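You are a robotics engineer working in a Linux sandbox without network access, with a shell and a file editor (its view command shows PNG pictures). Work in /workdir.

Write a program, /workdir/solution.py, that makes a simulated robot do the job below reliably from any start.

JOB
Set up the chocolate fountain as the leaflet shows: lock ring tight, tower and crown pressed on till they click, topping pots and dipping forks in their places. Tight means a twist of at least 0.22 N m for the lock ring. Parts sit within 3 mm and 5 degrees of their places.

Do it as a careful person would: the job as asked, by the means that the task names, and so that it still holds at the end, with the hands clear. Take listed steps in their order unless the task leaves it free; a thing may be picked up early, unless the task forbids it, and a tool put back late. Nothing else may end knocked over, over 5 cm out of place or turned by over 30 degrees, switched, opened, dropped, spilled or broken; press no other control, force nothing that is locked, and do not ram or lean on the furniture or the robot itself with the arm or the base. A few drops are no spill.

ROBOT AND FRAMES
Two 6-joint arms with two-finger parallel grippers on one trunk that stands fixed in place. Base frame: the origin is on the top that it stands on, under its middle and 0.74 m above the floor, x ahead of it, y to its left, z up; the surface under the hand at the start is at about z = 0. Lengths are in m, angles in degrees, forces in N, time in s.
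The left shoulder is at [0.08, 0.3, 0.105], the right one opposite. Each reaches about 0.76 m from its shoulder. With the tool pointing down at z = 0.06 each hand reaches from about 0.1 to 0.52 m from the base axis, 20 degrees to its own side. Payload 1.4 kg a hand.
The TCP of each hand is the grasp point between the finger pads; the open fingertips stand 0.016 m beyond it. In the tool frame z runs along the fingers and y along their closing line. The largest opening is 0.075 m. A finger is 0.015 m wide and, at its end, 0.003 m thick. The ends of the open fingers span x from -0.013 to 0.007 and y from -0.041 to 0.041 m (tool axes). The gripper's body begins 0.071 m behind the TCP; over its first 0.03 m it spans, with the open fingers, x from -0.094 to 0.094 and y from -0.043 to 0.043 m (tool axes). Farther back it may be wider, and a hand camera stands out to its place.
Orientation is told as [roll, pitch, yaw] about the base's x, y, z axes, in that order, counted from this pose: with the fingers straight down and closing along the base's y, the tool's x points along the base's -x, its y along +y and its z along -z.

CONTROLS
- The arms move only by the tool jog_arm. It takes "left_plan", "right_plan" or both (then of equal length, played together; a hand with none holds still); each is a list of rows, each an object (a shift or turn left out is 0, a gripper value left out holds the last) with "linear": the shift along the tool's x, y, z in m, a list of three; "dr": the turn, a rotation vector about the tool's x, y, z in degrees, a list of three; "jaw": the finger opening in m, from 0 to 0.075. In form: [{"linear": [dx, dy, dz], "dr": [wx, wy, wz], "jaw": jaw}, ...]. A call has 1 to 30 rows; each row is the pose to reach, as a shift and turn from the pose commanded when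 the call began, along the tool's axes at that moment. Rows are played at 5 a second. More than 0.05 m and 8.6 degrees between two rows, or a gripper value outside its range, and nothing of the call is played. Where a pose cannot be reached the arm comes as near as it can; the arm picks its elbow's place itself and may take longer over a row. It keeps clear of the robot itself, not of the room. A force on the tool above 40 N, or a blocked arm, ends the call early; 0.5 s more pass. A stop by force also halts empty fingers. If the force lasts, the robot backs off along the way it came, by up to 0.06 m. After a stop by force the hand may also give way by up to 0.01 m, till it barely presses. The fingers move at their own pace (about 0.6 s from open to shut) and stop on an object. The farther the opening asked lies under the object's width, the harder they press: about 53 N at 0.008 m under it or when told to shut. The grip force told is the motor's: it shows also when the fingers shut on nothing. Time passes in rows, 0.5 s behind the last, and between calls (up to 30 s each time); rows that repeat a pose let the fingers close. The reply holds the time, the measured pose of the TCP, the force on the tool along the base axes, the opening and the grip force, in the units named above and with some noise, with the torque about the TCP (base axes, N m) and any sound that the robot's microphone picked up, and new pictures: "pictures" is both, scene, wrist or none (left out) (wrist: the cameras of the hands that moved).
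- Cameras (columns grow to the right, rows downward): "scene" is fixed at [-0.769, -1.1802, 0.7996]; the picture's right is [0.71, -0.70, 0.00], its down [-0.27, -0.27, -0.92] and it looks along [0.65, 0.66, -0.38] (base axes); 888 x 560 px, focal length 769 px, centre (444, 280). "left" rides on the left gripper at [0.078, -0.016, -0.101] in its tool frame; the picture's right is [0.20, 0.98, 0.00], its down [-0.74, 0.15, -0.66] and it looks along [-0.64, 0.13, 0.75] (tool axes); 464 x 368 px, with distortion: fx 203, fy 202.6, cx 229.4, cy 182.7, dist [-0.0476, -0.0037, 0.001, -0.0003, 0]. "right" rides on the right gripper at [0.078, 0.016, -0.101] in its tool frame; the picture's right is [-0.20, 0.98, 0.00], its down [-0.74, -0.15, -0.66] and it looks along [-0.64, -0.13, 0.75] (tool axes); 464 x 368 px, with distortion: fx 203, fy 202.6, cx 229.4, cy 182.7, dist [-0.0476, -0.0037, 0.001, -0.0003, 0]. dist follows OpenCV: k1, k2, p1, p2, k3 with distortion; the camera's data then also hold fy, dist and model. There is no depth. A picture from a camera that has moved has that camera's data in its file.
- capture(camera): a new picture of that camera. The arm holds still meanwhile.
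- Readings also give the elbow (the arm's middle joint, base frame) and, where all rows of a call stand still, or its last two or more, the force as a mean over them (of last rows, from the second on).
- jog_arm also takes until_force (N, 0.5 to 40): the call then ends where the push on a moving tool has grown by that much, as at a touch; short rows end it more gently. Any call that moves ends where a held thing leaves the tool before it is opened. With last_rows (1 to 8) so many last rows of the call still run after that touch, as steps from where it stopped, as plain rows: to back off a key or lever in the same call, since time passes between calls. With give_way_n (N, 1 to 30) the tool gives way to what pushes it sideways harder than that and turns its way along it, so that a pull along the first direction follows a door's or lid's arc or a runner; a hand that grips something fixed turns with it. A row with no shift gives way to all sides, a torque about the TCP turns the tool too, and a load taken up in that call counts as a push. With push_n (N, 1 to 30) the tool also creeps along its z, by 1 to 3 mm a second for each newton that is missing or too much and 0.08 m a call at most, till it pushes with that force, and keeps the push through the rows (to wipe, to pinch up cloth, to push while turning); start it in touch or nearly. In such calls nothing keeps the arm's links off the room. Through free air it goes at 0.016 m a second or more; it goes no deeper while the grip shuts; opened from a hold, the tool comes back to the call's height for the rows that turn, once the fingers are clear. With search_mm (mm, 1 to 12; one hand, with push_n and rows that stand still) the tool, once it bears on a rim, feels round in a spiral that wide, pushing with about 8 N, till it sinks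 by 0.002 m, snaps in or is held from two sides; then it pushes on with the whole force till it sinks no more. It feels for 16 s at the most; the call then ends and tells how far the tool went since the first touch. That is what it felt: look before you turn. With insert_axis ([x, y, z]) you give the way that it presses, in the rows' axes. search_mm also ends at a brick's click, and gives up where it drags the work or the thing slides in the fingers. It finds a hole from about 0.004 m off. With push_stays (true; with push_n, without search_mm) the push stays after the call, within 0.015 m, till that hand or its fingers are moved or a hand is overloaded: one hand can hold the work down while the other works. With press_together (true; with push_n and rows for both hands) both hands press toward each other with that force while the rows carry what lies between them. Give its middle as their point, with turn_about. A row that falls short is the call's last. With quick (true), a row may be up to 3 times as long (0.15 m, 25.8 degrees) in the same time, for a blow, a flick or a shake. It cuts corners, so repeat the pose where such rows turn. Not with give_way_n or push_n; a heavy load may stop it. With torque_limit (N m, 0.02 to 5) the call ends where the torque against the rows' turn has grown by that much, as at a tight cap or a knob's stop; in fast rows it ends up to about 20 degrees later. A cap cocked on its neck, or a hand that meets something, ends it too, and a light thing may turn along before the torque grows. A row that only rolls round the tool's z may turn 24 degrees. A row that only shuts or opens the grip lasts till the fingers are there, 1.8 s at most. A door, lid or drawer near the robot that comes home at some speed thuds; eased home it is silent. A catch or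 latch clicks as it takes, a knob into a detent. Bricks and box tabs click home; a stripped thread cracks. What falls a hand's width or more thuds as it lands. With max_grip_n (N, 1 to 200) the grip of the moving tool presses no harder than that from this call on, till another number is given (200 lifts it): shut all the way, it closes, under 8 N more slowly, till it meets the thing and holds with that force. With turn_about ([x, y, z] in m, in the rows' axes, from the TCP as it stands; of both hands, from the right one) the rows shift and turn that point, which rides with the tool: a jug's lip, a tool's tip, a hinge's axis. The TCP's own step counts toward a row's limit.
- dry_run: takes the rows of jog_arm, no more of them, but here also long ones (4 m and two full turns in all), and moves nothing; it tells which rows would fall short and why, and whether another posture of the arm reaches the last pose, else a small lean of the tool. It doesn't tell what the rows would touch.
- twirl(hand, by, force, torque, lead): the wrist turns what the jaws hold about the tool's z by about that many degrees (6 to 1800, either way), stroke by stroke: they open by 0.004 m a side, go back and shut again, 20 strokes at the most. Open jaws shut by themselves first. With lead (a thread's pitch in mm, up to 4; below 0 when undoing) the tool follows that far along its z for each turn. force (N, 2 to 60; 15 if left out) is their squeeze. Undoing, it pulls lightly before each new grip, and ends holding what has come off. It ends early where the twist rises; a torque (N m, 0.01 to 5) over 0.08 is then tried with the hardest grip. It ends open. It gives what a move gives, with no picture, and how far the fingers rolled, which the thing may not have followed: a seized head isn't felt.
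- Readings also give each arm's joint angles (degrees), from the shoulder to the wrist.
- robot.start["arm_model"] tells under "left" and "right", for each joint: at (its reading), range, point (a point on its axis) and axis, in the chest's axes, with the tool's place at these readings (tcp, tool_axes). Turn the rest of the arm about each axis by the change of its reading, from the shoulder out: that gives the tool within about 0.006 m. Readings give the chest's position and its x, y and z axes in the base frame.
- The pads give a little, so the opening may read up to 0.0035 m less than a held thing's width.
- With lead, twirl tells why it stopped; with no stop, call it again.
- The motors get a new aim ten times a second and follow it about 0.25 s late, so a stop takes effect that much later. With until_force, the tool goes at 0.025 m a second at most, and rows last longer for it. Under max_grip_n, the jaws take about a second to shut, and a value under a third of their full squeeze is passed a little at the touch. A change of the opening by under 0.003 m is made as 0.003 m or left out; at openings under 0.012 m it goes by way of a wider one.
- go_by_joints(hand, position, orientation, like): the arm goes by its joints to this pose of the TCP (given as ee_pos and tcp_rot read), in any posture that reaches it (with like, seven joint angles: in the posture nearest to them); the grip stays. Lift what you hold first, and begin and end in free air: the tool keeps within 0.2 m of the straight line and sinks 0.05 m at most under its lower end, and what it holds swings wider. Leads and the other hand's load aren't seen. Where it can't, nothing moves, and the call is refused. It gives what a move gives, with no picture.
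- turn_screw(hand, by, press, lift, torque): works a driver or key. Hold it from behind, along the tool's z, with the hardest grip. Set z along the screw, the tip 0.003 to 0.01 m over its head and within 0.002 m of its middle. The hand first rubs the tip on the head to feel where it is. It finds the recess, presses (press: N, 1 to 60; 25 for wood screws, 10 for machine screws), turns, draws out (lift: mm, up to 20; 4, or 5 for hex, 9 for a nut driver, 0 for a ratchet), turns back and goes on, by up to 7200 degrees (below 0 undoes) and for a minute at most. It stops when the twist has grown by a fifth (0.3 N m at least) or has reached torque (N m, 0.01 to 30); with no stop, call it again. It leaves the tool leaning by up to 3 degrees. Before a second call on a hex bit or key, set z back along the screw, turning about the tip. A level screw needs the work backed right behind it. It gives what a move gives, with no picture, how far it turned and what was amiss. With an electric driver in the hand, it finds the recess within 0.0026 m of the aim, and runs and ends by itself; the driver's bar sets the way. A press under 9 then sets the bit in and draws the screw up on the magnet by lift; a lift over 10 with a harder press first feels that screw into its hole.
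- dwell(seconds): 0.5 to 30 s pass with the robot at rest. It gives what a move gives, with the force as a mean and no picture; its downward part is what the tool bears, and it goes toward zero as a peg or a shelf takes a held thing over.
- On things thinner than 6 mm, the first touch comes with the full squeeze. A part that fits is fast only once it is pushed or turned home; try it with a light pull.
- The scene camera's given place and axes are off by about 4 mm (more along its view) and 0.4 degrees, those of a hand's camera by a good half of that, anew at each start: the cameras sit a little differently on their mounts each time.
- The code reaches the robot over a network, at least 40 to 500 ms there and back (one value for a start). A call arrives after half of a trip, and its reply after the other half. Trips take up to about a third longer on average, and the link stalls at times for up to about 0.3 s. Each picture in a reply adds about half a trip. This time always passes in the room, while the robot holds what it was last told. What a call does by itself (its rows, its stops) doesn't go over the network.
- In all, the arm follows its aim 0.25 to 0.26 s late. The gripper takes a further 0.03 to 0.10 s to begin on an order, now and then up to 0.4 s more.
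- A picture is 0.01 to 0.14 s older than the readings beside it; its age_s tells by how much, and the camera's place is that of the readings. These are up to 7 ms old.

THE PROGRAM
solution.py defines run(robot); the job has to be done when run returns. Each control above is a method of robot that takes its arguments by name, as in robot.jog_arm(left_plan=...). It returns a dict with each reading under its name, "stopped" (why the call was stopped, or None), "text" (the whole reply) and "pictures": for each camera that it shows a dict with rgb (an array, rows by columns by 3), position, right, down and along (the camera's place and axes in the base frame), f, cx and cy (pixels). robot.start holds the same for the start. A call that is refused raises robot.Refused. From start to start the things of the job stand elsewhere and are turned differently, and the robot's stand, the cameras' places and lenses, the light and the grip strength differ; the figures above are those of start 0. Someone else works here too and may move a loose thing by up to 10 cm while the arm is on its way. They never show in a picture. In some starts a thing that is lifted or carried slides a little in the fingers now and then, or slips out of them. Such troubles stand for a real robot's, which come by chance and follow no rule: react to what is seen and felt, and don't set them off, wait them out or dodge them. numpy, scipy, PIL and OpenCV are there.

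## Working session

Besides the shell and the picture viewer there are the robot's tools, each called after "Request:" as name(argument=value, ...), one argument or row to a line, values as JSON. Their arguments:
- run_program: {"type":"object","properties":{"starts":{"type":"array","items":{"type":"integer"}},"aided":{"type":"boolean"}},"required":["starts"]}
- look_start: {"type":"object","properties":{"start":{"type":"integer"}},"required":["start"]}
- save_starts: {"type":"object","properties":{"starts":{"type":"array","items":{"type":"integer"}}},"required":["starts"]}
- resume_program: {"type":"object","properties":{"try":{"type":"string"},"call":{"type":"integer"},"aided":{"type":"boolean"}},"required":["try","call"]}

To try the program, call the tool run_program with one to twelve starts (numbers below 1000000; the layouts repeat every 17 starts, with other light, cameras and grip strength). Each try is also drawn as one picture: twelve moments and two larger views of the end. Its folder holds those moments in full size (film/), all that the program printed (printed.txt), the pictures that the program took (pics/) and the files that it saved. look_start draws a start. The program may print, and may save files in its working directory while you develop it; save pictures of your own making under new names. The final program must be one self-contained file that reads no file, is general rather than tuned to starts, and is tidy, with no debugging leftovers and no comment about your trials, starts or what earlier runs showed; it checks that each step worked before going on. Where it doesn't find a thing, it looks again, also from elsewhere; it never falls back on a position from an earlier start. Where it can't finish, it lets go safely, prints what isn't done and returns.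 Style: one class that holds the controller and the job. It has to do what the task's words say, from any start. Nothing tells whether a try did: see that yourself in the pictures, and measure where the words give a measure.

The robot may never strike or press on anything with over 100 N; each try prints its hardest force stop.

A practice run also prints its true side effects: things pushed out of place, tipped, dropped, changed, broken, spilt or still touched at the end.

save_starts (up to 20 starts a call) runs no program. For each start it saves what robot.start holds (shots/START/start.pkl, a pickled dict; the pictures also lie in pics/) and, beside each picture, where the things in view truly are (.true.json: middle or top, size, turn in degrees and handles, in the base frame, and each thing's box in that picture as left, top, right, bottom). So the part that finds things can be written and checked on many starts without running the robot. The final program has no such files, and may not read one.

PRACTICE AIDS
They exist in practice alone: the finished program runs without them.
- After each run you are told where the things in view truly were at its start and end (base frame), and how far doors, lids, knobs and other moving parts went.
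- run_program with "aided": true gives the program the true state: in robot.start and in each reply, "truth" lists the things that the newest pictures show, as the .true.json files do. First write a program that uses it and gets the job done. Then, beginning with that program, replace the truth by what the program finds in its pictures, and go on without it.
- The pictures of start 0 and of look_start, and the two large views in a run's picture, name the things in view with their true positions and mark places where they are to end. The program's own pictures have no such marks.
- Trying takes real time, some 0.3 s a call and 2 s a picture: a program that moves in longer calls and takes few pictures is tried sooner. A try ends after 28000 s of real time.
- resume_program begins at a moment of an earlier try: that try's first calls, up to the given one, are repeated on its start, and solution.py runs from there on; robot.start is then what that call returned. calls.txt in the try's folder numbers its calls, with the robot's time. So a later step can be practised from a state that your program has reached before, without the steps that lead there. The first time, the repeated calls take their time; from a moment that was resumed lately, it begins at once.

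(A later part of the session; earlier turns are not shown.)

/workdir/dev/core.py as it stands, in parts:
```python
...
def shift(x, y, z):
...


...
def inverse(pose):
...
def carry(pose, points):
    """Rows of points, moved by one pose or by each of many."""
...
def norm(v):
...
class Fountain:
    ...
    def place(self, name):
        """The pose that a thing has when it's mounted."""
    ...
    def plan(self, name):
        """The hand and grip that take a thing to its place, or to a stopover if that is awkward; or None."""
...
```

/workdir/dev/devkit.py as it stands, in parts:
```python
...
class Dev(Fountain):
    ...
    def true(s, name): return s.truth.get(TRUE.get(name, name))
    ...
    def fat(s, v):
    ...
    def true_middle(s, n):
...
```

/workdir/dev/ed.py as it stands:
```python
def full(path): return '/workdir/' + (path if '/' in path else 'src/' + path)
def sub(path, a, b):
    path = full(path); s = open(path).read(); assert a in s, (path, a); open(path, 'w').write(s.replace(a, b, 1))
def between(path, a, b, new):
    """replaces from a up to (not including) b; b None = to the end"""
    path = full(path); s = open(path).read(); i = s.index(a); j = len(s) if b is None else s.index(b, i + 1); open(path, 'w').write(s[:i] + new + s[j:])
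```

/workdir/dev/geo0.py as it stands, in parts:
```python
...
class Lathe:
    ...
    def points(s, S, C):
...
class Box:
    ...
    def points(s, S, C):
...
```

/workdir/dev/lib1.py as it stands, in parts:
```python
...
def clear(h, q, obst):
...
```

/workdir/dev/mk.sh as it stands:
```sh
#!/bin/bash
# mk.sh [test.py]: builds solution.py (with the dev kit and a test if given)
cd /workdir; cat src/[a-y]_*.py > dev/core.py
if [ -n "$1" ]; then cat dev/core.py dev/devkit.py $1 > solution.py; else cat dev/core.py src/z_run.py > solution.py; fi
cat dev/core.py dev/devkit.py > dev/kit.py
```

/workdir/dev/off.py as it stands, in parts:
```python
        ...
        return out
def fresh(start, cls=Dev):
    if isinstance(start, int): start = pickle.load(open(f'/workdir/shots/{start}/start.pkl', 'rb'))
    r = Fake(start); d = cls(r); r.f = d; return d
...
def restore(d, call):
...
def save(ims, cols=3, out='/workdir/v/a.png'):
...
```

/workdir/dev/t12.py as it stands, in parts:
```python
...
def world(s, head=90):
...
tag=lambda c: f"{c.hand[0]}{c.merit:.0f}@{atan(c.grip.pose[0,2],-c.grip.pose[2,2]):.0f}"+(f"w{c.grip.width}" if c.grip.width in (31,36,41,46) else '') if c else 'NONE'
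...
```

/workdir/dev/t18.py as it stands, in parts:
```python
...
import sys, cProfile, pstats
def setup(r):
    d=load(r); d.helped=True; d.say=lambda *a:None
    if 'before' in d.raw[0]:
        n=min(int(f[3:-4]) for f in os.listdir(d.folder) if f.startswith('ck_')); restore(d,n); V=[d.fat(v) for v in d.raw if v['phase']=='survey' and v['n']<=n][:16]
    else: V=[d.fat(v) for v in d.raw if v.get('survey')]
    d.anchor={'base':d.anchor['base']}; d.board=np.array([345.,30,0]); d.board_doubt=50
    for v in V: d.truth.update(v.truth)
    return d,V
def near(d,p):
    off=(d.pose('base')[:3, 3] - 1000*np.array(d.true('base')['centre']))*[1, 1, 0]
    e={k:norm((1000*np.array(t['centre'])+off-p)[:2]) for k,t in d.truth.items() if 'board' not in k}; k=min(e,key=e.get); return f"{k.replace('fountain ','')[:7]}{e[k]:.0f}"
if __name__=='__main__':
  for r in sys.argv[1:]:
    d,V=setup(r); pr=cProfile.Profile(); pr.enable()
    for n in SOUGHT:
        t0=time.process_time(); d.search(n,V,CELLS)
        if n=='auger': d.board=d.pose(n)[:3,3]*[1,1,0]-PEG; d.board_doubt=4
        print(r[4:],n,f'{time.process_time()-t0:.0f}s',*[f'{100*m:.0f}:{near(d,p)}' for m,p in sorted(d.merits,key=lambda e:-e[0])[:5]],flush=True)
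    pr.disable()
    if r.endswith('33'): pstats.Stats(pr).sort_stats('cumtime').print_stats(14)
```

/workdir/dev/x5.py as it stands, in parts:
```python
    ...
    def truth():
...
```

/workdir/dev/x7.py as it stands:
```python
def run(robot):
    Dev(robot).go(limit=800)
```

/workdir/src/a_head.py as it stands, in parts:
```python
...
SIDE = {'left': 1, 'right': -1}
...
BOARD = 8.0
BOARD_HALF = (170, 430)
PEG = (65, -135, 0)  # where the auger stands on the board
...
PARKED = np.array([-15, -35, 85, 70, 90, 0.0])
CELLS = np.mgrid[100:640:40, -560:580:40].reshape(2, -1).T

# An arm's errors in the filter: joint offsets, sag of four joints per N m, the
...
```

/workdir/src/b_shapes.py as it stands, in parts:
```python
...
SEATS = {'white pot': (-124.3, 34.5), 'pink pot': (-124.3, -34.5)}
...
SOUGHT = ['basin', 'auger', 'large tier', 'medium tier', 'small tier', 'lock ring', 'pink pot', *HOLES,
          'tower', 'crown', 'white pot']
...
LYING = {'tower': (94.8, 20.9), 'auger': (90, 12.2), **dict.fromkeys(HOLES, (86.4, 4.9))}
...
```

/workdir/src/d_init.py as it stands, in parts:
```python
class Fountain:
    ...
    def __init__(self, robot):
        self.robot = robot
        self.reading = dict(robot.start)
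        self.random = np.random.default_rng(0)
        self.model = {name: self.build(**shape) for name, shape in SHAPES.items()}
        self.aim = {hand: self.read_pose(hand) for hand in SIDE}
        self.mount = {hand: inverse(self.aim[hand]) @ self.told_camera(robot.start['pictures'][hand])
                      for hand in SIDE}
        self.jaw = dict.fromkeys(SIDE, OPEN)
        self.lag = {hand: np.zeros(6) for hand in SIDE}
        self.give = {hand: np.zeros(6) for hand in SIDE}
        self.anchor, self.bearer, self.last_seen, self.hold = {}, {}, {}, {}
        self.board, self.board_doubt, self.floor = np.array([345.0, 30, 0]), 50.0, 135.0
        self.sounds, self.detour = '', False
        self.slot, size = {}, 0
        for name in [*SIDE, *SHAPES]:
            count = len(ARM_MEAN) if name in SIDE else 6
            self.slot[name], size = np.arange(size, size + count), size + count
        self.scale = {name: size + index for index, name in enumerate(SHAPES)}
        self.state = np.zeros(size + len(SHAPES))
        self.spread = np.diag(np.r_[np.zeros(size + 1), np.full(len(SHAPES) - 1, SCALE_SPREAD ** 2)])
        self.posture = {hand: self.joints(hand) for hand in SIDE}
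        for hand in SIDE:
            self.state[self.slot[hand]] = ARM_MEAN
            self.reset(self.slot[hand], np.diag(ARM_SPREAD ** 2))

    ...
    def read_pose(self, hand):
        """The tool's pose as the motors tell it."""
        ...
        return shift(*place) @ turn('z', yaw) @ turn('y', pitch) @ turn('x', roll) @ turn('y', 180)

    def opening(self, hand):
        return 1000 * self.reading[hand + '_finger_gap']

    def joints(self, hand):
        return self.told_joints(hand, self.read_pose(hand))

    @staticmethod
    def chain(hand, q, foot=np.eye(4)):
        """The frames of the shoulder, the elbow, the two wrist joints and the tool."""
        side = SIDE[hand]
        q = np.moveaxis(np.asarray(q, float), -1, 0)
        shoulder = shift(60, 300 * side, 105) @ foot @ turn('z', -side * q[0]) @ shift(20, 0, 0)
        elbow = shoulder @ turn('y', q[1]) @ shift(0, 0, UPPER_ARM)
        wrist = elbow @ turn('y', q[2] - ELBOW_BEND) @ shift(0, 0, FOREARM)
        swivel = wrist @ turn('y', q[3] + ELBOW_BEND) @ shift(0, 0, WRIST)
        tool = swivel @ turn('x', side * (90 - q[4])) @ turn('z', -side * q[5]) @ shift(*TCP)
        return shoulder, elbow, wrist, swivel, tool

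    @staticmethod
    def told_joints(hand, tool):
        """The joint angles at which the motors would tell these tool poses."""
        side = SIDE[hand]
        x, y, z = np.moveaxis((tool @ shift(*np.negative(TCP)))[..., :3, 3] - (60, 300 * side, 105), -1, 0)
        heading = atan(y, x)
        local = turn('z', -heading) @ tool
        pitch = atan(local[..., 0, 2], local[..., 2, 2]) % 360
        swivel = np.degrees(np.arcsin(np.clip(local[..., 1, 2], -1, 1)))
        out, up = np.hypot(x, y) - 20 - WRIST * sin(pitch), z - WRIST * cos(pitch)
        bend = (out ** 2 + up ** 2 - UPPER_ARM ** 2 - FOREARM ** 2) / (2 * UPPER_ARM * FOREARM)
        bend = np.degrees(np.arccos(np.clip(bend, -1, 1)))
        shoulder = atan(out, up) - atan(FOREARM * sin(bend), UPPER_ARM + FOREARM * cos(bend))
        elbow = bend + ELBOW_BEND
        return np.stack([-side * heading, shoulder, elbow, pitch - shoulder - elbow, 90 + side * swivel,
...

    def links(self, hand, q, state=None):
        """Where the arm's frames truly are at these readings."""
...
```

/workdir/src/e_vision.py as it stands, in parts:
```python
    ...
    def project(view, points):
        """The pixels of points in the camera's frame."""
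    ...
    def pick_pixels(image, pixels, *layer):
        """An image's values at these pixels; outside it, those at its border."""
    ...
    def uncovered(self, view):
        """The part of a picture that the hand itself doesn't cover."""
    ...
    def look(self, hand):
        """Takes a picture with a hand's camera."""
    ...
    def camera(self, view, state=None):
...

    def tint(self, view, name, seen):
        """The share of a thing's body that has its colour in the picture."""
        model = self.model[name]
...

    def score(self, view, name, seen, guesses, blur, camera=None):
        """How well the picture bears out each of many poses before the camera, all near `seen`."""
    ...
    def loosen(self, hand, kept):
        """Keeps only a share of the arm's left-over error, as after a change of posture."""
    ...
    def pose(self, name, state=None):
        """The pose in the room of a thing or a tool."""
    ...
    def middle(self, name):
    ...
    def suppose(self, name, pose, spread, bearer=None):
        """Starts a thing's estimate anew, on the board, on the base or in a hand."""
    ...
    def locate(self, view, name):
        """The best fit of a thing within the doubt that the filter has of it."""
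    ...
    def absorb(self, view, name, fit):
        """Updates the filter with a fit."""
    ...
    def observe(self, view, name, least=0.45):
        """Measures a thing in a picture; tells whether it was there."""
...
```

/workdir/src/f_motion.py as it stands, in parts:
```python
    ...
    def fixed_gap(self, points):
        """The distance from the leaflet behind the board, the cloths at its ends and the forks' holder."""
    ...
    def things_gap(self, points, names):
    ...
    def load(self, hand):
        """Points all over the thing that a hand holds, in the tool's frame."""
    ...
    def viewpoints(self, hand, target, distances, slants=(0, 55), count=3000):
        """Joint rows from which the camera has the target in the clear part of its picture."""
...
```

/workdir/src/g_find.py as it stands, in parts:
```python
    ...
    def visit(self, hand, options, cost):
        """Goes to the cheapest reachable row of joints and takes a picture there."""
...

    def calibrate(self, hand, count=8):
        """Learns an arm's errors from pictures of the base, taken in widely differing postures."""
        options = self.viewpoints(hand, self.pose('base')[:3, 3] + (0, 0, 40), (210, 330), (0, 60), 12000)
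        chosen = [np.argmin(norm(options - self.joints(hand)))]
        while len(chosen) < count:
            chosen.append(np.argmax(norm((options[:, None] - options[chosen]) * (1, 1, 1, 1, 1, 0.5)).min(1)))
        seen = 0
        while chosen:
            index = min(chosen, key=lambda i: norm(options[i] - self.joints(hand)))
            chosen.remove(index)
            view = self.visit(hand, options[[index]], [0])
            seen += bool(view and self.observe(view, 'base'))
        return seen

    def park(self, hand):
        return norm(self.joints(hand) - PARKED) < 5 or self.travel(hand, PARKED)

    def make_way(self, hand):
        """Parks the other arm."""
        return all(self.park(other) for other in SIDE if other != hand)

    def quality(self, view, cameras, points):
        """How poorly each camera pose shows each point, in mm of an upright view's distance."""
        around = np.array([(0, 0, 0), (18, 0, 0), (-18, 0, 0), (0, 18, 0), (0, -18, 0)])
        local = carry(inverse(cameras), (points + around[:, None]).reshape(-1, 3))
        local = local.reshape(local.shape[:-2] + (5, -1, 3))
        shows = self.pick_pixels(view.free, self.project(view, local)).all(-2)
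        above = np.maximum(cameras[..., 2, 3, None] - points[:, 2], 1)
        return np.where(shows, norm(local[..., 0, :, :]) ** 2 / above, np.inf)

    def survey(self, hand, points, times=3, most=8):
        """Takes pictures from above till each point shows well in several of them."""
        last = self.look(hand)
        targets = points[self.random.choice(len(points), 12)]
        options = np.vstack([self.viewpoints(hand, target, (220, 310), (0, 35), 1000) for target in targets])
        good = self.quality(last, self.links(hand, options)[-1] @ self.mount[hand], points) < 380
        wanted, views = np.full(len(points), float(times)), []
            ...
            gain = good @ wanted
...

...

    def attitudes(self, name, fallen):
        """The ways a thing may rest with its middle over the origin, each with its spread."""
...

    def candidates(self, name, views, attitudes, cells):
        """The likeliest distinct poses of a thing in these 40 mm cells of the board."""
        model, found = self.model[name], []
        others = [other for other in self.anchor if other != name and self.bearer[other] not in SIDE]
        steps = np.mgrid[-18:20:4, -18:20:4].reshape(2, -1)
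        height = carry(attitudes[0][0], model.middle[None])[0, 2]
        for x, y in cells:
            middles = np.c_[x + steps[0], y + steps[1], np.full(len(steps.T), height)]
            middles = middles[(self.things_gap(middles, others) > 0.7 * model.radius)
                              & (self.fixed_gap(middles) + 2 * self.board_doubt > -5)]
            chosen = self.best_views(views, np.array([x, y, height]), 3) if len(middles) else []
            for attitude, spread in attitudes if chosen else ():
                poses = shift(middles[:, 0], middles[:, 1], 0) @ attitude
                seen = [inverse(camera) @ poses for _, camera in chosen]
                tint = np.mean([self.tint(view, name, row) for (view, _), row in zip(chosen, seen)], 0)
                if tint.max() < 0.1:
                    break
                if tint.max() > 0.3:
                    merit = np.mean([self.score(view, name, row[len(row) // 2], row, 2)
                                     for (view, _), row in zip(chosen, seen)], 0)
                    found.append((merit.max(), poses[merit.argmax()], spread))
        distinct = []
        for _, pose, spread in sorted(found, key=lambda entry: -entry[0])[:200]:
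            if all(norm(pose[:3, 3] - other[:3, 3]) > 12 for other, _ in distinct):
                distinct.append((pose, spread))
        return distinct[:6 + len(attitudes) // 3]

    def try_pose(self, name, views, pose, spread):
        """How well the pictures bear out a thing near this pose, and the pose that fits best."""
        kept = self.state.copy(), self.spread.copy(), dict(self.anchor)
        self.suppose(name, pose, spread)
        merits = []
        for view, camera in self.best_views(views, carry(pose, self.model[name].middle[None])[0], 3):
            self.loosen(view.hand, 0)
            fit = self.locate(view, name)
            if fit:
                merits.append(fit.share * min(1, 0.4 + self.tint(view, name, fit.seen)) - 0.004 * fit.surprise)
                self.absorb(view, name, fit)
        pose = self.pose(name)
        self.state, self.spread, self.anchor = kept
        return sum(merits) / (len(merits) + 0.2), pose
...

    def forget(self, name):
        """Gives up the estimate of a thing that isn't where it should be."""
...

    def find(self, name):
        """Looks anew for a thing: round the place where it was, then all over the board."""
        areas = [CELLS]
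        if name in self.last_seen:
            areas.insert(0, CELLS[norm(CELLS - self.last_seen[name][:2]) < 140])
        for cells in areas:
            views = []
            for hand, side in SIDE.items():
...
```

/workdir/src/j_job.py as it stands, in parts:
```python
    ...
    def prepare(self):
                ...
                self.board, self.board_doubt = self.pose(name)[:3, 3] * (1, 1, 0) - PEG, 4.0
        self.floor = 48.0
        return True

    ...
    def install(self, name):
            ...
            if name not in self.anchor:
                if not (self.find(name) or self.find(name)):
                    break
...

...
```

```bash
cd /workdir/dev; cat > t19.py <<'EOF'
from off import *
from t18 import setup
from lay import lay
def col(px): 
    l=np.log(np.median(px,0)+4); return f'{l[0]-l[1]:.2f},{l[2]-l[1]:.2f}/{np.median(px,0)[1]:.0f}'
for s in range(17):
    d=fresh(s); out=[]
    for h in SIDE:
        pic=d.first['pictures'][h]; im=np.float32(pic['rgb'])
        v=SimpleNamespace(hand=h,lens=pic,gap=75,mount=d.mount[h]); free=d.uncovered(v)
        own=cv2.erode(np.uint8(~free),np.ones((25,25)))>0; own[:20]=own[-20:]=False; own[:,:20]=own[:,-20:]=False
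        l=np.log(im+4); w=l[...,0]-l[...,1]; c=l[...,2]-l[...,1]
        wood=free&(c<-.25)&(w<.55)&(im[...,1]>60); grey=free&~wood&(abs(w)<.2)&(im[...,1]>60)
        out.append(f'{h[0]} own {col(im[own])} wood {col(im[wood])} {wood.mean():.2f} grey {col(im[grey])}')
    print(s,*out)
EOF
python3 t19.py
```

```text
0 l own 0.11,-0.12/41 wood 0.19,-0.29/139 0.19 grey 0.06,-0.08/137 r own 0.09,-0.08/47 wood 0.17,-0.28/123 0.11 grey 0.04,-0.03/149
1 l own 0.10,-0.14/56 wood 0.19,-0.36/131 0.35 grey 0.07,-0.10/169 r own 0.16,-0.21/53 wood 0.23,-0.36/145 0.21 grey 0.09,-0.06/163
2 l own 0.13,-0.15/54 wood 0.20,-0.29/164 0.19 grey 0.09,-0.12/175 r own 0.08,-0.12/58 wood 0.18,-0.29/135 0.15 grey 0.06,-0.03/161
3 l own 0.15,-0.20/51 wood 0.22,-0.34/159 0.36 grey 0.09,-0.07/149 r own 0.11,-0.16/56 wood 0.18,-0.31/148 0.24 grey 0.03,-0.04/171
4 l own 0.24,-0.18/51 wood 0.29,-0.31/115 0.28 grey 0.16,-0.04/134 r own 0.14,-0.16/50 wood 0.23,-0.35/107 0.22 grey 0.11,-0.07/137
5 l own 0.12,-0.16/64 wood 0.21,-0.31/167 0.35 grey 0.09,-0.09/175 r own 0.10,-0.13/64 wood 0.18,-0.32/153 0.24 grey 0.03,-0.03/186
6 l own 0.18,-0.26/62 wood 0.25,-0.42/107 0.33 grey 0.11,-0.16/108 r own 0.18,-0.25/65 wood 0.27,-0.41/116 0.21 grey 0.11,-0.13/131
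7 l own 0.09,-0.12/49 wood 0.17,-0.28/150 0.15 grey 0.06,-0.13/165 r own 0.09,-0.12/69 wood 0.16,-0.29/169 0.15 grey 0.02,-0.05/199
8 l own 0.05,-0.12/50 wood 0.17,-0.32/155 0.26 grey 0.04,-0.03/144 r own 0.06,-0.10/57 wood 0.17,-0.33/128 0.22 grey 0.00,-0.01/157
9 l own 0.08,-0.10/60 wood 0.19,-0.31/132 0.11 grey 0.07,-0.08/174 r own 0.08,-0.12/59 wood 0.17,-0.30/145 0.21 grey 0.02,-0.05/174
10 l own 0.12,-0.16/51 wood 0.21,-0.31/154 0.29 grey 0.09,-0.05/150 r own 0.17,-0.16/51 wood 0.23,-0.31/130 0.20 grey 0.08,-0.02/162
11 l own 0.15,-0.18/58 wood 0.24,-0.33/171 0.26 grey 0.11,-0.12/170 r own 0.09,-0.12/60 wood 0.16,-0.31/143 0.22 grey 0.02,-0.01/180
12 l own 0.15,-0.16/50 wood 0.22,-0.33/147 0.21 grey 0.11,-0.07/148 r own 0.07,-0.14/51 wood 0.18,-0.31/108 0.21 grey -0.01,-0.01/145
13 l own 0.12,-0.15/53 wood 0.21,-0.29/158 0.28 grey 0.07,-0.07/152 r own 0.18,-0.20/52 wood 0.26,-0.35/134 0.23 grey 0.10,-0.06/168
14 l own 0.16,-0.22/47 wood 0.23,-0.34/177 0.28 grey 0.09,-0.09/146 r own 0.09,-0.15/67 wood 0.17,-0.30/171 0.23 grey 0.02,-0.04/204
15 l own 0.15,-0.20/51 wood 0.21,-0.32/109 0.33 grey 0.09,-0.10/127 r own 0.12,-0.20/45 wood 0.22,-0.38/103 0.16 grey 0.04,-0.04/136
16 l own 0.13,-0.19/61 wood 0.21,-0.35/147 0.27 grey 0.10,-0.12/143 r own 0.13,-0.19/59 wood 0.23,-0.38/113 0.23 grey 0.10,-0.06/149
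```

```bash
cd /workdir/dev; cat > t20.py <<'EOF'
from off import *
from t18 import setup
import collections
S=collections.defaultdict(list)
for r in '013_start18 013_start23 013_start26 013_start31 013_start32 013_start33 012_start10 012_start3 012_start8'.split():
    d,V=setup(r); cast={}
    if not V: V=[d.fat(v) for v in d.raw[:40]]; [d.truth.update(v.truth) for v in V]
    for h in SIDE:
        pic=d.first['pictures'][h]; im=np.float32(pic['rgb']); free=d.uncovered(SimpleNamespace(hand=h,lens=pic,gap=75,mount=d.mount[h]))
        own=cv2.erode(np.uint8(~free),np.ones((25,25)),borderValue=0)>0; cast[h]=np.log(np.median(im[own],0)+4)
    board=d.true_middle('auger')*[1,1,0]-PEG; row=[]
    P={}
    for n in SOUGHT:
        if d.true(n) and d.true(n)['tilt']<45: P[n]=d.model[n].spots+d.true_middle(n)-d.model[n].middle
    P['wood']=board+np.mgrid[-20:150:20,-30:200:20,8:9].reshape(3,-1).T; P['table']=board+np.mgrid[185:240:10,-400:-250:20,0:1].reshape(3,-1).T
    for v in V:
        l=np.log(v.image+4)-cast[v.hand]; f=np.stack([l[...,0]-l[...,1],l[...,2]-l[...,1],l[...,1]-np.median(l[...,1][v.free])],-1); c=inverse(d.camera(v))
        for n,p in P.items():
            L=carry(c,p); u=d.project(v,L); ok=d.pick_pixels(v.free,u)&(norm(L)<380); S[n]+=list(f[tuple(np.int32(u[ok]+.5).T[::-1])])
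            if n=='wood': row+=list(f[tuple(np.int32(u[ok]+.5).T[::-1])])
    print(r,np.round(np.median(row,0),2).tolist())
for n,x in S.items():
    x=np.array(x); x=np.c_[x,x[:,0]-x[:,1]]; print(f'{n:12}',len(x),*[k+' '+' '.join(f'{p:.2f}' for p in np.percentile(x[:,i],[10,30,50,70,90])) for i,k in enumerate(['| w','| c','| g','| y'])])
EOF
python3 t20.py
```

```text
013_start18 [0.07999999821186066, -0.10000000149011612, 0.009999999776482582]
013_start23 [0.09000000357627869, -0.1899999976158142, -0.029999999329447746]
013_start26 [0.12999999523162842, -0.23999999463558197, -0.12999999523162842]
013_start31 [0.10999999940395355, -0.18000000715255737, -0.019999999552965164]
013_start32 [0.10000000149011612, -0.1599999964237213, -0.05999999865889549]
013_start33 [0.10999999940395355, -0.20000000298023224, -0.009999999776482582]
012_start10 [0.07000000029802322, -0.12999999523162842, -0.07999999821186066]
012_start3 [0.07999999821186066, -0.14000000059604645, -0.009999999776482582]
012_start8 [0.10999999940395355, -0.1899999976158142, -0.10000000149011612]
basin        1878 | w -0.10 -0.06 -0.04 -0.01 0.07 | c -0.13 0.01 0.06 0.10 0.13 | g -0.43 -0.17 0.01 0.24 0.61 | y -0.23 -0.15 -0.09 -0.02 0.19
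auger        2296 | w -0.03 -0.02 -0.00 0.01 0.05 | c -0.13 -0.06 -0.02 0.00 0.02 | g -0.43 -0.16 -0.03 0.09 0.24 | y -0.05 -0.01 0.02 0.07 0.17
large tier   1875 | w -0.11 -0.06 -0.04 -0.02 0.03 | c -0.03 0.04 0.07 0.09 0.13 | g -0.15 0.01 0.16 0.29 0.47 | y -0.25 -0.15 -0.11 -0.06 0.06
medium tier  1056 | w -0.09 -0.05 -0.04 -0.01 0.06 | c -0.07 0.04 0.07 0.08 0.12 | g -0.22 -0.05 0.10 0.27 0.42 | y -0.22 -0.14 -0.10 -0.04 0.13
small tier   1466 | w -0.08 -0.05 -0.02 0.01 0.08 | c -0.12 -0.01 0.04 0.07 0.10 | g -0.28 -0.13 -0.00 0.16 0.40 | y -0.18 -0.12 -0.06 0.03 0.20
lock ring    2760 | w 0.07 0.12 0.14 0.17 0.22 | c -0.21 -0.12 -0.08 -0.05 -0.01 | g -1.50 -1.15 -0.98 -0.82 -0.58 | y 0.09 0.17 0.23 0.29 0.42
pink pot     1557 | w 0.19 0.26 0.32 0.44 0.50 | c 0.06 0.12 0.15 0.19 0.24 | g -0.71 -0.53 -0.43 -0.33 -0.19 | y 0.03 0.13 0.20 0.26 0.35
yellow fork  691 | w 0.05 0.13 0.15 0.17 0.23 | c -1.10 -0.97 -0.76 -0.52 -0.27 | g -0.50 -0.35 -0.23 -0.10 0.06 | y 0.36 0.71 0.91 1.11 1.25
teal fork    850 | w -0.67 -0.57 -0.44 -0.21 0.20 | c -0.28 -0.08 -0.04 -0.01 0.04 | g -0.50 -0.34 -0.25 -0.14 0.01 | y -0.66 -0.56 -0.41 -0.21 0.50
red fork     590 | w 0.16 0.36 0.66 0.86 0.99 | c -0.29 -0.09 0.00 0.06 0.11 | g -1.31 -1.12 -0.90 -0.68 -0.29 | y 0.08 0.56 0.73 0.87 0.98
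crown        2572 | w -0.06 -0.04 -0.01 0.01 0.10 | c -0.21 -0.02 0.03 0.06 0.10 | g -0.44 -0.19 -0.05 0.07 0.27 | y -0.15 -0.09 -0.04 0.03 0.31
white pot    1530 | w -0.04 -0.01 0.01 0.04 0.13 | c -0.15 -0.03 0.02 0.05 0.10 | g -0.44 -0.20 -0.06 0.06 0.24 | y -0.10 -0.05 0.01 0.07 0.20
wood         7215 | w 0.01 0.08 0.10 0.11 0.20 | c -0.24 -0.20 -0.17 -0.11 0.05 | g -0.46 -0.18 -0.06 0.03 0.15 | y 0.03 0.20 0.26 0.31 0.37
table        536 | w -0.10 -0.09 -0.08 -0.07 -0.05 | c 0.04 0.09 0.12 0.13 0.15 | g -0.16 -0.09 -0.02 0.04 0.09 | y -0.25 -0.22 -0.20 -0.16 -0.10
tower        149 | w 0.00 0.03 0.06 0.08 0.11 | c -0.19 -0.13 -0.07 -0.02 0.03 | g -0.31 -0.15 -0.10 -0.03 0.07 | y -0.03 0.06 0.13 0.21 0.30
```

```bash
cd /workdir; cat > /tmp/e1.py <<'EOF'
import sys; sys.path.insert(0,'/workdir/dev')
from ed import *
between('e_vision.py','''    @staticmethod
    def colour_map''','    def tint(','''    @staticmethod
    def hues(rgb):
        """How much more red and how much more blue than green there is, as logarithms."""
        return np.log((rgb[..., ::2] + 4) / (rgb[..., 1:2] + 4))

    def colour_map(self, view, colour):
        """How well each pixel fits a colour, from 0 to 1; the board's wood serves as the reference."""
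        if colour not in view.maps:
            red, blue = np.moveaxis(self.hues(view.image) - self.wood[view.hand], -1, 0)
            light = np.log((view.image[..., 1] + 4) / np.median(view.image[view.free, 1] + 4))
            ramp = lambda value, no, yes: np.clip((value - no) / (yes - no), 0, 1)
            fits = {'wood': lambda: ramp(np.hypot(red, blue), 0.2, 0.1),
                    'pink': lambda: ramp(red, 0.0, 0.15) * ramp(blue, 0.12, 0.24),
                    'red': lambda: ramp(red, 0.4, 0.65),
                    'teal': lambda: ramp(red, -0.35, -0.55),
                    'yellow': lambda: ramp(blue, -0.3, -0.55) * ramp(red, 0.35, 0.2),
                    'pale': lambda: ramp(blue - red, 0.06, 0.16) * ramp(abs(red + 0.12), 0.25, 0.15),
                    'dark': lambda: ramp(light, -0.4, -0.7)}
            view.maps[colour] = np.float16(fits[colour]() * view.free)
        return view.maps[colour]

''')
s=open('/workdir/src/b_shapes.py').read().replace("'grey'","'pale'"); open('/workdir/src/b_shapes.py','w').write(s)
sub('d_init.py','''        self.sounds, self.detour''','''        self.wood = dict.fromkeys(SIDE, np.float32([0.21, -0.32]))
        self.sounds, self.detour''')
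between('g_find.py','    def calibrate','    def park','''    def calibrate(self, hand, count=8):
        """Learns an arm's errors from pictures of the base in widely differing postures; gives these pictures."""
        options = self.viewpoints(hand, self.pose('base')[:3, 3] + (0, 0, 40), (210, 330), (0, 60), 12000)
        chosen, views = [np.argmin(norm(options - self.joints(hand)))], []
        while len(chosen) < count:
            chosen.append(np.argmax(norm((options[:, None] - options[chosen]) * (1, 1, 1, 1, 1, 0.5)).min(1)))
        while chosen:
            index = min(chosen, key=lambda i: norm(options[i] - self.joints(hand)))
            chosen.remove(index)
            view = self.visit(hand, options[[index]], [0])
            if view and self.observe(view, 'base'):
                views.append(view)
        return views

    def sample(self, view, image, points):
        """An image's values where these points of the room are seen, and how much each counts."""
        local = carry(inverse(self.camera(view)), points)
        pixels = self.project(view, local)
        return self.pick_pixels(image, pixels), self.pick_pixels(view.free, pixels) * (300 / norm(local)) ** 4

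    def find_board(self, views):
        """Takes the wood's colour from behind the base, and lays the board where the pictures show most of it."""
        behind = self.pose('base')[:3, 3] + np.mgrid[90:200:10, -200:201:10, 0:1].reshape(3, -1).T
        for hand in SIDE:
            samples = [self.sample(view, view.image, behind) for view in views if view.hand == hand]
            self.wood[hand] = np.median(self.hues(np.vstack([rgb[weight > 0] for rgb, weight in samples])), 0)
        grid = np.moveaxis(np.mgrid[0:800:4, -720:720:4, BOARD:BOARD + 1][..., 0], 0, -1)
        wood, total = 0, 0.05
        for view in views:
            view.maps.clear()
            fits, weight = self.sample(view, self.colour_map(view, 'wood'), grid)
            wood, total = wood + (fits - 0.45) * weight, total + weight
        merit = cv2.blur(wood / total, (BOARD_HALF[1] // 2, BOARD_HALF[0] // 2), borderType=cv2.BORDER_CONSTANT)
        self.board = grid[np.unravel_index(merit.argmax(), merit.shape)] * (1, 1, 0)

''')
EOF
python3 /tmp/e1.py; dev/mk.sh dev/x7.py; cd dev; cat > t21.py <<'EOF'
from off import *
from t18 import setup
ims=[]
for r in '013_start18 013_start23 013_start26 013_start31 013_start32 013_start33'.split():
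    d,V=setup(r); C=[d.fat(v) for v in d.raw if not v.get('survey')]; b=d.true_middle('auger')*[1,1,0]-PEG
    t0=time.time(); d.find_board(C); a=d.board-b; t=time.time()-t0; d.find_board(C+V); print(r,len(C),a,d.board-b,np.round(list(d.wood.values()),2).tolist(),t)
    grid = np.moveaxis(np.mgrid[0:800:4, -720:720:4, BOARD:BOARD + 1][..., 0], 0, -1)
    for W in (C,C+V):
        wood,total=0,0.05
        for v in W:
            f,w=d.sample(v,d.colour_map(v,'wood'),grid); wood=wood+(f-.45)*w; total=total+w
        ims.append(np.uint8(np.clip(128+230*wood/total,0,255))[::-1,::-1,None].repeat(3,2))
save(ims,4)
EOF
python3 t21.py
```

```text
013_start18 19 [0.5 0.3 0. ] [0.5 0.3 0. ] [[0.18000000715255737, -0.23000000417232513], [0.09000000357627869, -0.17000000178813934]] 0.42989373207092285
013_start23 19 [-1.  6.  0.] [-1.  2.  0.] [[0.20000000298023224, -0.3400000035762787], [0.1599999964237213, -0.30000001192092896]] 0.434248685836792
013_start26 19 [0.  3.3 0. ] [0.  3.3 0. ] [[0.23000000417232513, -0.3499999940395355], [0.23000000417232513, -0.3400000035762787]] 0.47217249870300293
013_start31 19 [0.3 5.2 0. ] [0.3 1.2 0. ] [[0.1599999964237213, -0.23999999463558197], [0.20000000298023224, -0.23999999463558197]] 0.4820268154144287
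013_start32 19 [-0.8 -0.6  0. ] [-0.8  3.4  0. ] [[0.1899999976158142, -0.3100000023841858], [0.1899999976158142, -0.3199999928474426]] 0.4119997024536133
013_start33 19 [ 1.4 -3.3  0. ] [ 1.4 -3.3  0. ] [[0.2199999988079071, -0.36000001430511475], [0.25999999046325684, -0.3700000047683716]] 0.445906400680542
```

View /workdir/v/a.png

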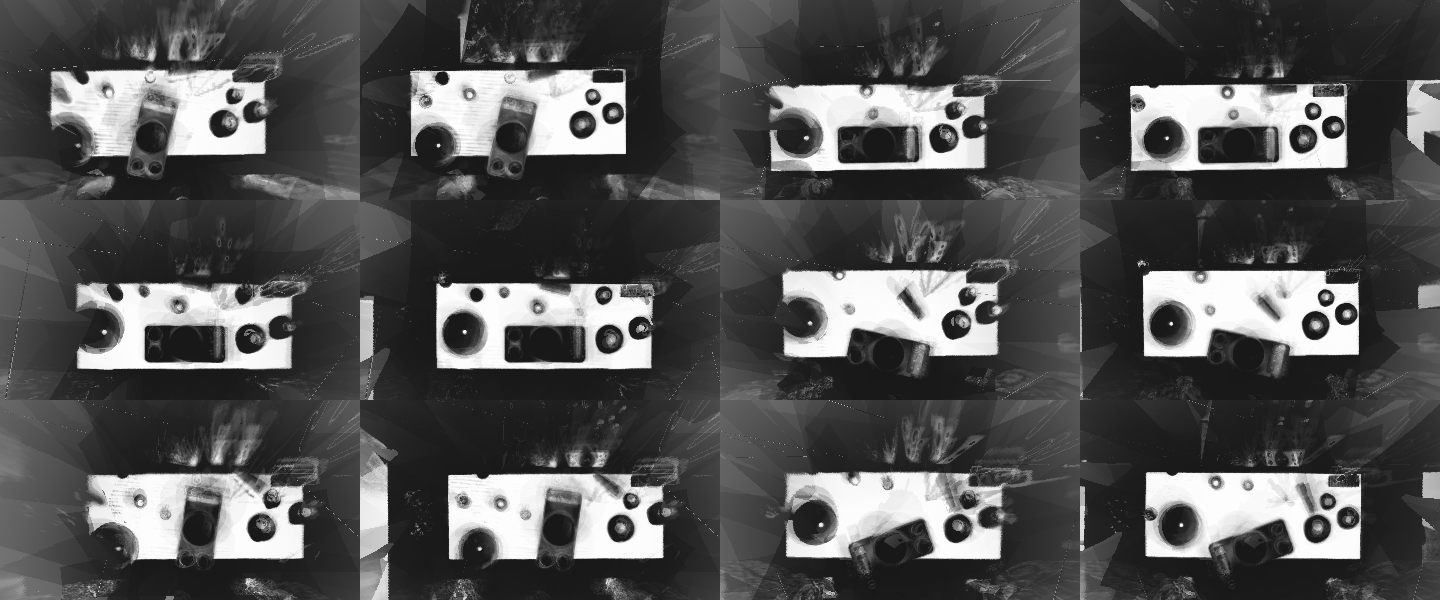

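```bash
cd /workdir; cat > /tmp/e1.py <<'EOF'
import sys; sys.path.insert(0,'/workdir/dev')
from ed import *
between('g_find.py','    def survey(','    def attitudes','''    def survey(self, hand, points, most=10):
        """Takes pictures from above till each point shows well in several of them."""
        last = self.look(hand)
        targets = points[self.random.choice(len(points), 30)]
        options = np.vstack([self.viewpoints(hand, target, (170, 300), (0, 45), 500) for target in targets])[:900]
        worth = lambda view, cameras: np.clip((600 - self.quality(view, cameras, points)) / 300, 0, 1)
        shown = np.array([worth(last, camera) for camera in self.links(hand, options)[-1] @ self.mount[hand]])
        wanted, views = np.ones(len(points)), []
        while len(views) < most and len(options) and (shown @ wanted).max() > 0.035 * len(points):
            gain = shown @ wanted
            view = self.visit(hand, options, norm(options - self.joints(hand)) / 1500 - gain / gain.max())
            if view is None:
                break
            self.observe(view, 'base')
            views.append(view)
            wanted *= 1 - 0.7 * worth(view, self.camera(view))
            fresh = norm(options - view.q) > 15
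            options, shown = options[fresh], shown[fresh]
        return views

    def sweep(self, cells):
        """Surveys these cells of the table, low and high, each with the hand on its side."""
        across = cells[:, 1] if len(cells) > 60 else np.full(len(cells), cells[:, 1].mean())
        views = []
        for hand, side in reversed(SIDE.items()):
            own = cells[side * across > 0]
            if len(own) and self.make_way(hand):
                views += self.survey(hand, np.vstack([np.c_[own, np.full(len(own), z)] for z in (20.0, 95.0)]))
        return views

    def cells(self, beyond):
        """The middles of 40 mm cells that cover the board and so much round it."""
        x, y = np.add(BOARD_HALF, beyond)
        return self.board[:2] + np.mgrid[20 - x:x:40, 20 - y:y:40].reshape(2, -1).T

    def best_views(self, views, points, count):
        """For each point, the pictures that show it best: near, steep and clear of the hand."""
        costs = np.array([self.quality(view, camera, points) for view, camera in views]).T
        return [[views[i] for i in np.argsort(row)[:count] if row[i] < 900] for row in costs]

''')
between('g_find.py','    def candidates(','    def forget','''    def candidates(self, name, views, attitudes, cells):
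        """The likeliest distinct poses of a thing in these cells."""
        model, found = self.model[name], []
        others = [other for other in self.anchor if self.bearer[other] not in SIDE]
        steps = np.mgrid[-18:20:4, -18:20:4, 0:1].reshape(3, -1).T
        centres = np.c_[cells, np.full(len(cells), carry(attitudes[0][0], model.spots)[:, 2].mean())]
        for centre, chosen in zip(centres, self.best_views(views, centres, 4)):
            middles = centre + steps
            room = np.minimum(self.things_gap(middles, others), self.fixed_gap(middles) + 2 * self.board_doubt)
            middles = middles[room > 0.7 * model.radius]
            if not (len(middles) and chosen):
                continue
            core = np.mean([self.sample(view, self.colour_map(view, model.colour), middles)[0] for view, _ in chosen], 0)
            for attitude, spread in attitudes if core.max() > 0.2 else ():
                poses = shift(middles[:, 0], middles[:, 1], 0) @ attitude
                seen = [inverse(camera) @ poses for _, camera in chosen]
                tint = np.mean([self.tint(view, name, row) for (view, _), row in zip(chosen, seen)], 0)
                if tint.max() > 0.3:
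                    best = tint > 0.7 * tint.max()
                    merit = np.mean([self.score(view, name, row[tint.argmax()], row[best], 2)
                                     for (view, _), row in zip(chosen, seen)], 0)
                    found.append((merit.max(), poses[best][merit.argmax()], spread))
        distinct = []
        for _, pose, spread in sorted(found, key=lambda entry: -entry[0])[:200]:
            if all(norm(pose[:3, 3] - other[:3, 3]) > 12 for other, _ in distinct):
                distinct.append((pose, spread))
        return distinct[:4 + len(attitudes) // 8]

    def try_pose(self, name, views, pose, spread):
        """How well the pictures bear out a thing near this pose, and the pose that fits best."""
        kept = self.state.copy(), self.spread.copy(), dict(self.anchor)
        self.suppose(name, pose, spread)
        merits = []
        for view, camera in self.best_views(views, carry(pose, self.model[name].spots).mean(0)[None], 4)[0]:
            self.loosen(view.hand, 0)
            fit = self.locate(view, name)
            if fit:
                merits.append(fit.share * min(1, 0.3 + self.tint(view, name, fit.seen)) - 0.004 * fit.surprise)
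                self.absorb(view, name, fit)
        pose = self.pose(name)
        self.state, self.spread, self.anchor = kept
        return sum(merits) / (len(merits) + 0.3), pose

    def search(self, name, views, cells):
        """Seeks a thing in these pictures, and keeps it if it's there."""
        self.anchor.pop(name, None)
        views = [(view, self.camera(view)) for view in views]
        for fallen in (False, True)[:1 + (name in LYING)]:
            tries = [(*self.try_pose(name, views, pose, spread), spread)
                     for pose, spread in self.candidates(name, views, self.attitudes(name, fallen), cells)]
            merit, pose, spread = max(tries, key=lambda entry: entry[0], default=(0, None, None))
            if merit > 0.33:
                self.suppose(name, pose, spread)
                return True
        return False

''')
between('g_find.py','    def find(self',None,'''    def find(self, name):
        """Looks anew for a thing: round the place where it was, then all over the board and round it."""
        wide = self.cells(110)
        areas = [wide[norm(wide - self.last_seen[name][:2]) < 140]] if name in self.last_seen else []
        return any(self.search(name, self.sweep(cells), cells) for cells in areas + [self.cells(30), wide])
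''')
between('j_job.py','        views = []','        self.floor = 48','''        views = [view for hand in SIDE if self.make_way(hand) for view in self.calibrate(hand)]
        self.find_board(views)
        self.board_doubt = 6.0
        views += self.sweep(self.cells(30))
        if not all(self.search(name, views, self.cells(50)) or self.find(name) for name in SOUGHT):
            return False
''')
sub('j_job.py','if not (self.find(name) or self.find(name)):','if not self.find(name):')
sub('a_head.py','CELLS = np.mgrid[100:640:40, -560:580:40].reshape(2, -1).T\n','')
sub('dev/off.py','def fresh(','''    def capture(s, camera):
        s.calls += 1; C = s.f.read_pose(camera) @ s.f.mount[camera]
        return {'pictures': {camera: dict(s.start['pictures'][camera], position=C[:3, 3] / 1000, right=C[:3, 0], down=C[:3, 1], along=C[:3, 2])}}
def fresh(''')
EOF
python3 /tmp/e1.py; dev/mk.sh dev/x7.py; cd dev; cat > t22.py <<'EOF'
from t12 import *
ims=[]
for s in (0,6,9,15):
    d=world(s); d.anchor={'base':d.anchor['base']}; d.floor=135; d.observe=lambda *a:True; t0=time.time(); V=d.sweep(d.cells(30)); print(s,len(V),d.calls,time.time()-t0)
    for z in (20,95):
        G=d.board+np.moveaxis(np.mgrid[-200:201:10,-460:461:10,z:z+1][...,0],0,-1); Q=np.sort([d.quality(v,d.camera(v),G.reshape(-1,3)) for v in V],0)[2].reshape(G.shape[:2])
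        im=cv2.applyColorMap(np.uint8(np.clip((Q-200)/500,0,1)*255),cv2.COLORMAP_JET)[::-1,::-1,::-1]; ims.append(cv2.resize(im,None,fx=4,fy=4,interpolation=0)); print(np.percentile(np.minimum(Q,999),[50,80,95,99]))
save(ims,2)
EOF
python3 t22.py
```

```text
0 17 37 2.103508234024048
[390.3 462.8 567.  999. ]
[393.6 999.  999.  999. ]
6 15 35 1.9623281955718994
[422. 503. 999. 999.]
[449.8 999.  999.  999. ]
9 18 40 1.7626283168792725
[391.8 455.7 606.  999. ]
[381.1 999.  999.  999. ]
15 16 37 2.0306074619293213
[405.6 482.6 614.6 999. ]
[417.6 999.  999.  999. ]
```

View /workdir/v/a.png

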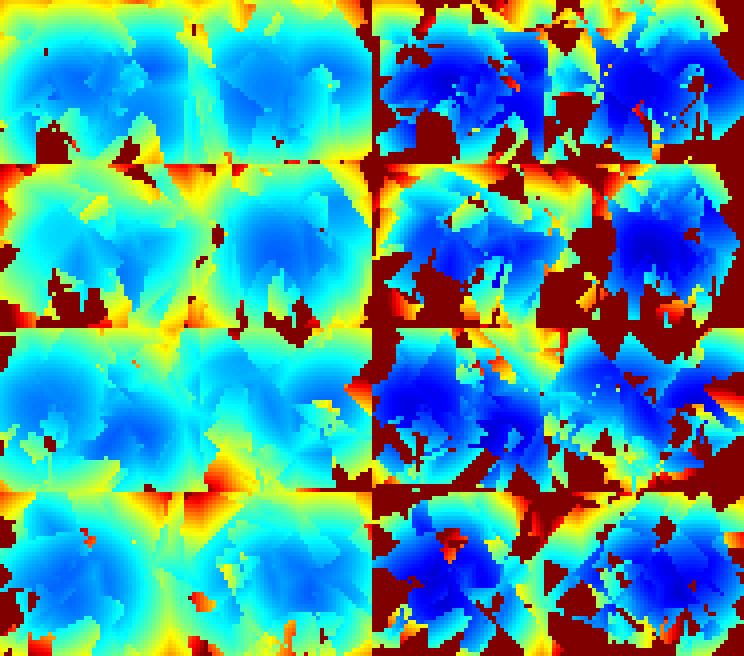

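```bash
cd /workdir; python3 - <<'EOF'
import sys; sys.path.insert(0,'/workdir/dev')
from ed import *
sub('g_find.py','> 0.035 * len(points)','> 0.012 * len(points)')
sub('g_find.py','wanted *= 1 - 0.7 * worth','wanted *= 1 - 0.8 * worth')
sub('g_find.py','most=10','most=11')
sub('dev/t22.py','],0)[2]','],0)[1]')
between('dev/t18.py','def setup','def near','''def setup(r):
    d=load(r); d.helped=True; d.say=lambda *a:None
    if 'before' in d.raw[0]:
        n=min(int(f[3:-4]) for f in os.listdir(d.folder) if f.startswith('ck_')); restore(d,n); V=[d.fat(v) for v in d.raw if v['n']<=n]
    else: V=[d.fat(v) for v in d.raw]
    d.anchor={'base':d.anchor['base']}; d.find_board(V[:19]); d.board_doubt=6
    for v in V: d.truth.update(v.truth)
    return d,V
''')
between('dev/t18.py',"if __name__",None,'''if __name__=='__main__':
  for r in sys.argv[1:]:
    d,V=setup(r); out=[]; T0=time.process_time()
    for n in SOUGHT:
        t0=time.process_time(); d.search(n,V,d.cells(50)); c=d.true_middle(n) if d.true(n) else np.zeros(3)
        good=max([m for m,p in d.merits if norm(p-c)<12],default=0); bad,p=max([(m,p) for m,p in d.merits if norm(p-c)>20],default=(0,c),key=lambda e:e[0]); t=time.process_time()-t0
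        out.append(f"{n[:4]} {100*good:.0f}"+(f"/{100*bad:.0f}:{near(d,p)}" if bad>.25 else '')+('!' if good<max(.36,bad+.05) else '')+(f' {t:.0f}s' if t>6 else ''))
    print(r[4:],f'{time.process_time()-T0:.0f}s {resource.getrusage(0).ru_maxrss//1024}MB',*out,flush=True)
''')
EOF
dev/mk.sh dev/x7.py; cd dev; python3 t22.py; export OMP_NUM_THREADS=1; (python3 t18.py 013_start18 013_start23 013_start26 & python3 t18.py 013_start31 013_start32 013_start33; wait)
```

```text
0 21 48 2.1451945304870605
[343.6 380.8 435.1 496.6]
[294.1 378.4 510.3 999. ]
6 20 45 1.7227177619934082
[354.3 399.4 449.2 507.4]
[306.3 379.9 534.9 999. ]
9 21 47 2.1493959426879883
[343.9 389.7 441.7 478.4]
[298.6 370.8 503.1 999. ]
15 20 45 1.9767141342163086
[353.1 386.6 434.  485.7]
[296.4 368.4 483.4 999. ]
start18 115s 434MB basi 55/51:basin22! 8s auge 51 19s larg 44 medi 49 smal 45 lock 78 pink 57 yell 47 teal 39 red  32! towe 53 62s crow 74/44:white t8 whit 52/31:large t1
start31 113s 428MB basi 57 8s auge 54 21s larg 51 medi 45/36:pink to6 smal 38/26:white t9 lock 70/26:pink to8 pink 49 yell 49 teal 51 red  51 towe 49/26:yellow 110 62s crow 71/31:white t16 whit 48
start32 119s 627MB basi 61 6s auge 44 21s larg 52 medi 62 smal 57 lock 75 pink 53 yell 0! teal 0! red  0! towe 54/26:leaflet122 68s crow 75/34:white t5 whit 59/53:medium 2
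start23 130s 619MB basi 57 7s auge 55 21s larg 56 medi 54 smal 42 lock 71 pink 46 yell 41 teal 40 red  36! towe 50 78s crow 81/33:large t4 whit 51/36:large t3
start33 118s 632MB basi 63 7s auge 56 20s larg 59/26:white t5 medi 60 smal 47 lock 77 pink 60 yell 0! teal 36 red  0! towe 49/28:auger135 67s crow 79/39:white t5 whit 66/40:medium 3
start26 145s 646MB basi 60 9s auge 57 24s larg 61/26:medium 3 medi 63 smal 54/28:white t12 lock 71 pink 63 yell 52 teal 65 red  44 towe 53/25:tower55 87s crow 68/33:white t15 whit 51/47:medium 4!
```

```bash
cd /workdir; python3 - <<'EOF'
import sys; sys.path.insert(0,'/workdir/dev')
from ed import *
sub('g_find.py','''            room = np.minimum(self.things_gap(middles, others), self.fixed_gap(middles) + 2 * self.board_doubt)
            middles = middles[room > 0.7 * model.radius]
''','''            room = np.min([self.things_gap(middles, others), self.fixed_gap(middles) + 2 * self.board_doubt,
                           *(norm(middles - at) - 0.7 * radius for at, radius in taken)], 0)
            middles = middles[room > 0.7 * model.radius]
''')
sub('g_find.py','''        steps = np.mgrid[-18:20:4, -18:20:4, 0:1]''','''        taken = [(self.middle(other), self.model[other].radius) for other in others]
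        steps = np.mgrid[-18:20:4, -18:20:4, 0:1]''')
between('j_job.py','        views = [view','        self.floor = 48','''        self.find_board([view for hand in SIDE if self.make_way(hand) for view in self.calibrate(hand)])
        self.board_doubt = 6.0
        views = self.sweep(self.cells(30))
        for name in SOUGHT:
            if not (self.search(name, views, self.cells(50 if name in SEATS else 10)) or self.find(name)):
                return False
''')
sub('dev/t18.py','d.cells(50)','d.cells(50 if n in SEATS else 10)')
sub('dev/t18.py','    return d,V',"    return d,[v for v in V if getattr(v,'survey',0) or getattr(v,'phase','')=='survey']")
EOF
dev/mk.sh dev/x7.py; cd dev; export OMP_NUM_THREADS=1; (python3 t18.py 013_start18 & python3 t18.py 013_start32; wait); python3 - <<'EOF'
import cProfile,pstats
from t12 import *
d=world(9)
for n in ('basin','lock ring','auger'): d.suppose(n,d.place(n),np.zeros(6),'base')
pr=cProfile.Profile(); pr.enable(); print(tag(d.plan('tower')),d.detour); pr.disable(); pstats.Stats(pr).sort_stats('cumtime').print_stats(14)
EOF
```

```text
start32 64s 295MB basi 61 auge 44 13s larg 47 medi 0! smal 58/25:white t7 lock 75 pink 52 yell 0! teal 0! red  0! towe 54/25:pink to138 29s crow 75/37:white t4 whit 63
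start18 70s 305MB basi 53/47:basin22 auge 49 13s larg 48 medi 49 smal 45 lock 78 pink 56 yell 48 teal 43 red  30! towe 53 33s crow 74/43:white t8 whit 54Traceback (most recent call last):
  File "<stdin>", line 2, in <module>
  File "/workdir/dev/t12.py", line 2, in <module>
    from lay import lay
ModuleNotFoundError: No module named 'lay'
```

```bash
cd /workdir/dev; cat > t23.py <<'EOF'
import cProfile,pstats
from t12 import *
d=world(int(sys.argv[1]))
for n in ('basin','lock ring','auger'): d.suppose(n,d.place(n),np.zeros(6),'base')
pr=cProfile.Profile(); pr.enable(); print(tag(d.plan('tower')),d.detour); pr.disable(); pstats.Stats(pr).sort_stats('cumtime').print_stats(14)
EOF
OMP_NUM_THREADS=1 python3 t23.py 9 | cut -c1-130; nproc; env | grep -i thread
```

```text
l-10@-60w46 True
         3567278 function calls (3565604 primitive calls) in 14.323 seconds

   Ordered by: cumulative time
   List reduced from 180 to 14 due to restriction <14>

   ncalls  tottime  percall  cumtime  percall filename:lineno(function)
        1    0.001    0.001   14.323   14.323 /workdir/dev/kit.py:1223(plan)
       21    0.009    0.000   14.175    0.675 /workdir/dev/kit.py:1186(sift)
      751    0.061    0.000   14.164    0.019 /workdir/dev/kit.py:1174(best_spin)
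      751    0.069    0.000   13.372    0.018 /workdir/dev/kit.py:1163(rate)
        7    0.007    0.001   12.242    1.749 /workdir/dev/kit.py:1203(stopovers)
      557    0.377    0.001    7.534    0.014 /workdir/dev/kit.py:757(clearance)
      751    0.141    0.000    5.605    0.007 /workdir/dev/kit.py:317(solve)
     5620    1.382    0.000    3.876    0.001 /workdir/dev/kit.py:275(chain)
      558    0.744    0.001    3.683    0.007 /workdir/dev/kit.py:748(things_gap)
        2    0.000    0.000    3.143    1.571 /workdir/dev/kit.py:1198(choices)
     3367    0.290    0.000    3.034    0.001 /workdir/dev/kit.py:304(links)
    40350    0.470    0.000    2.120    0.000 /workdir/dev/kit.py:114(turn)
     5013    1.121    0.000    1.544    0.000 /workdir/dev/kit.py:155(to_segment)
     3561    0.558    0.000    1.350    0.000 /workdir/dev/kit.py:287(told_joints)


2
```

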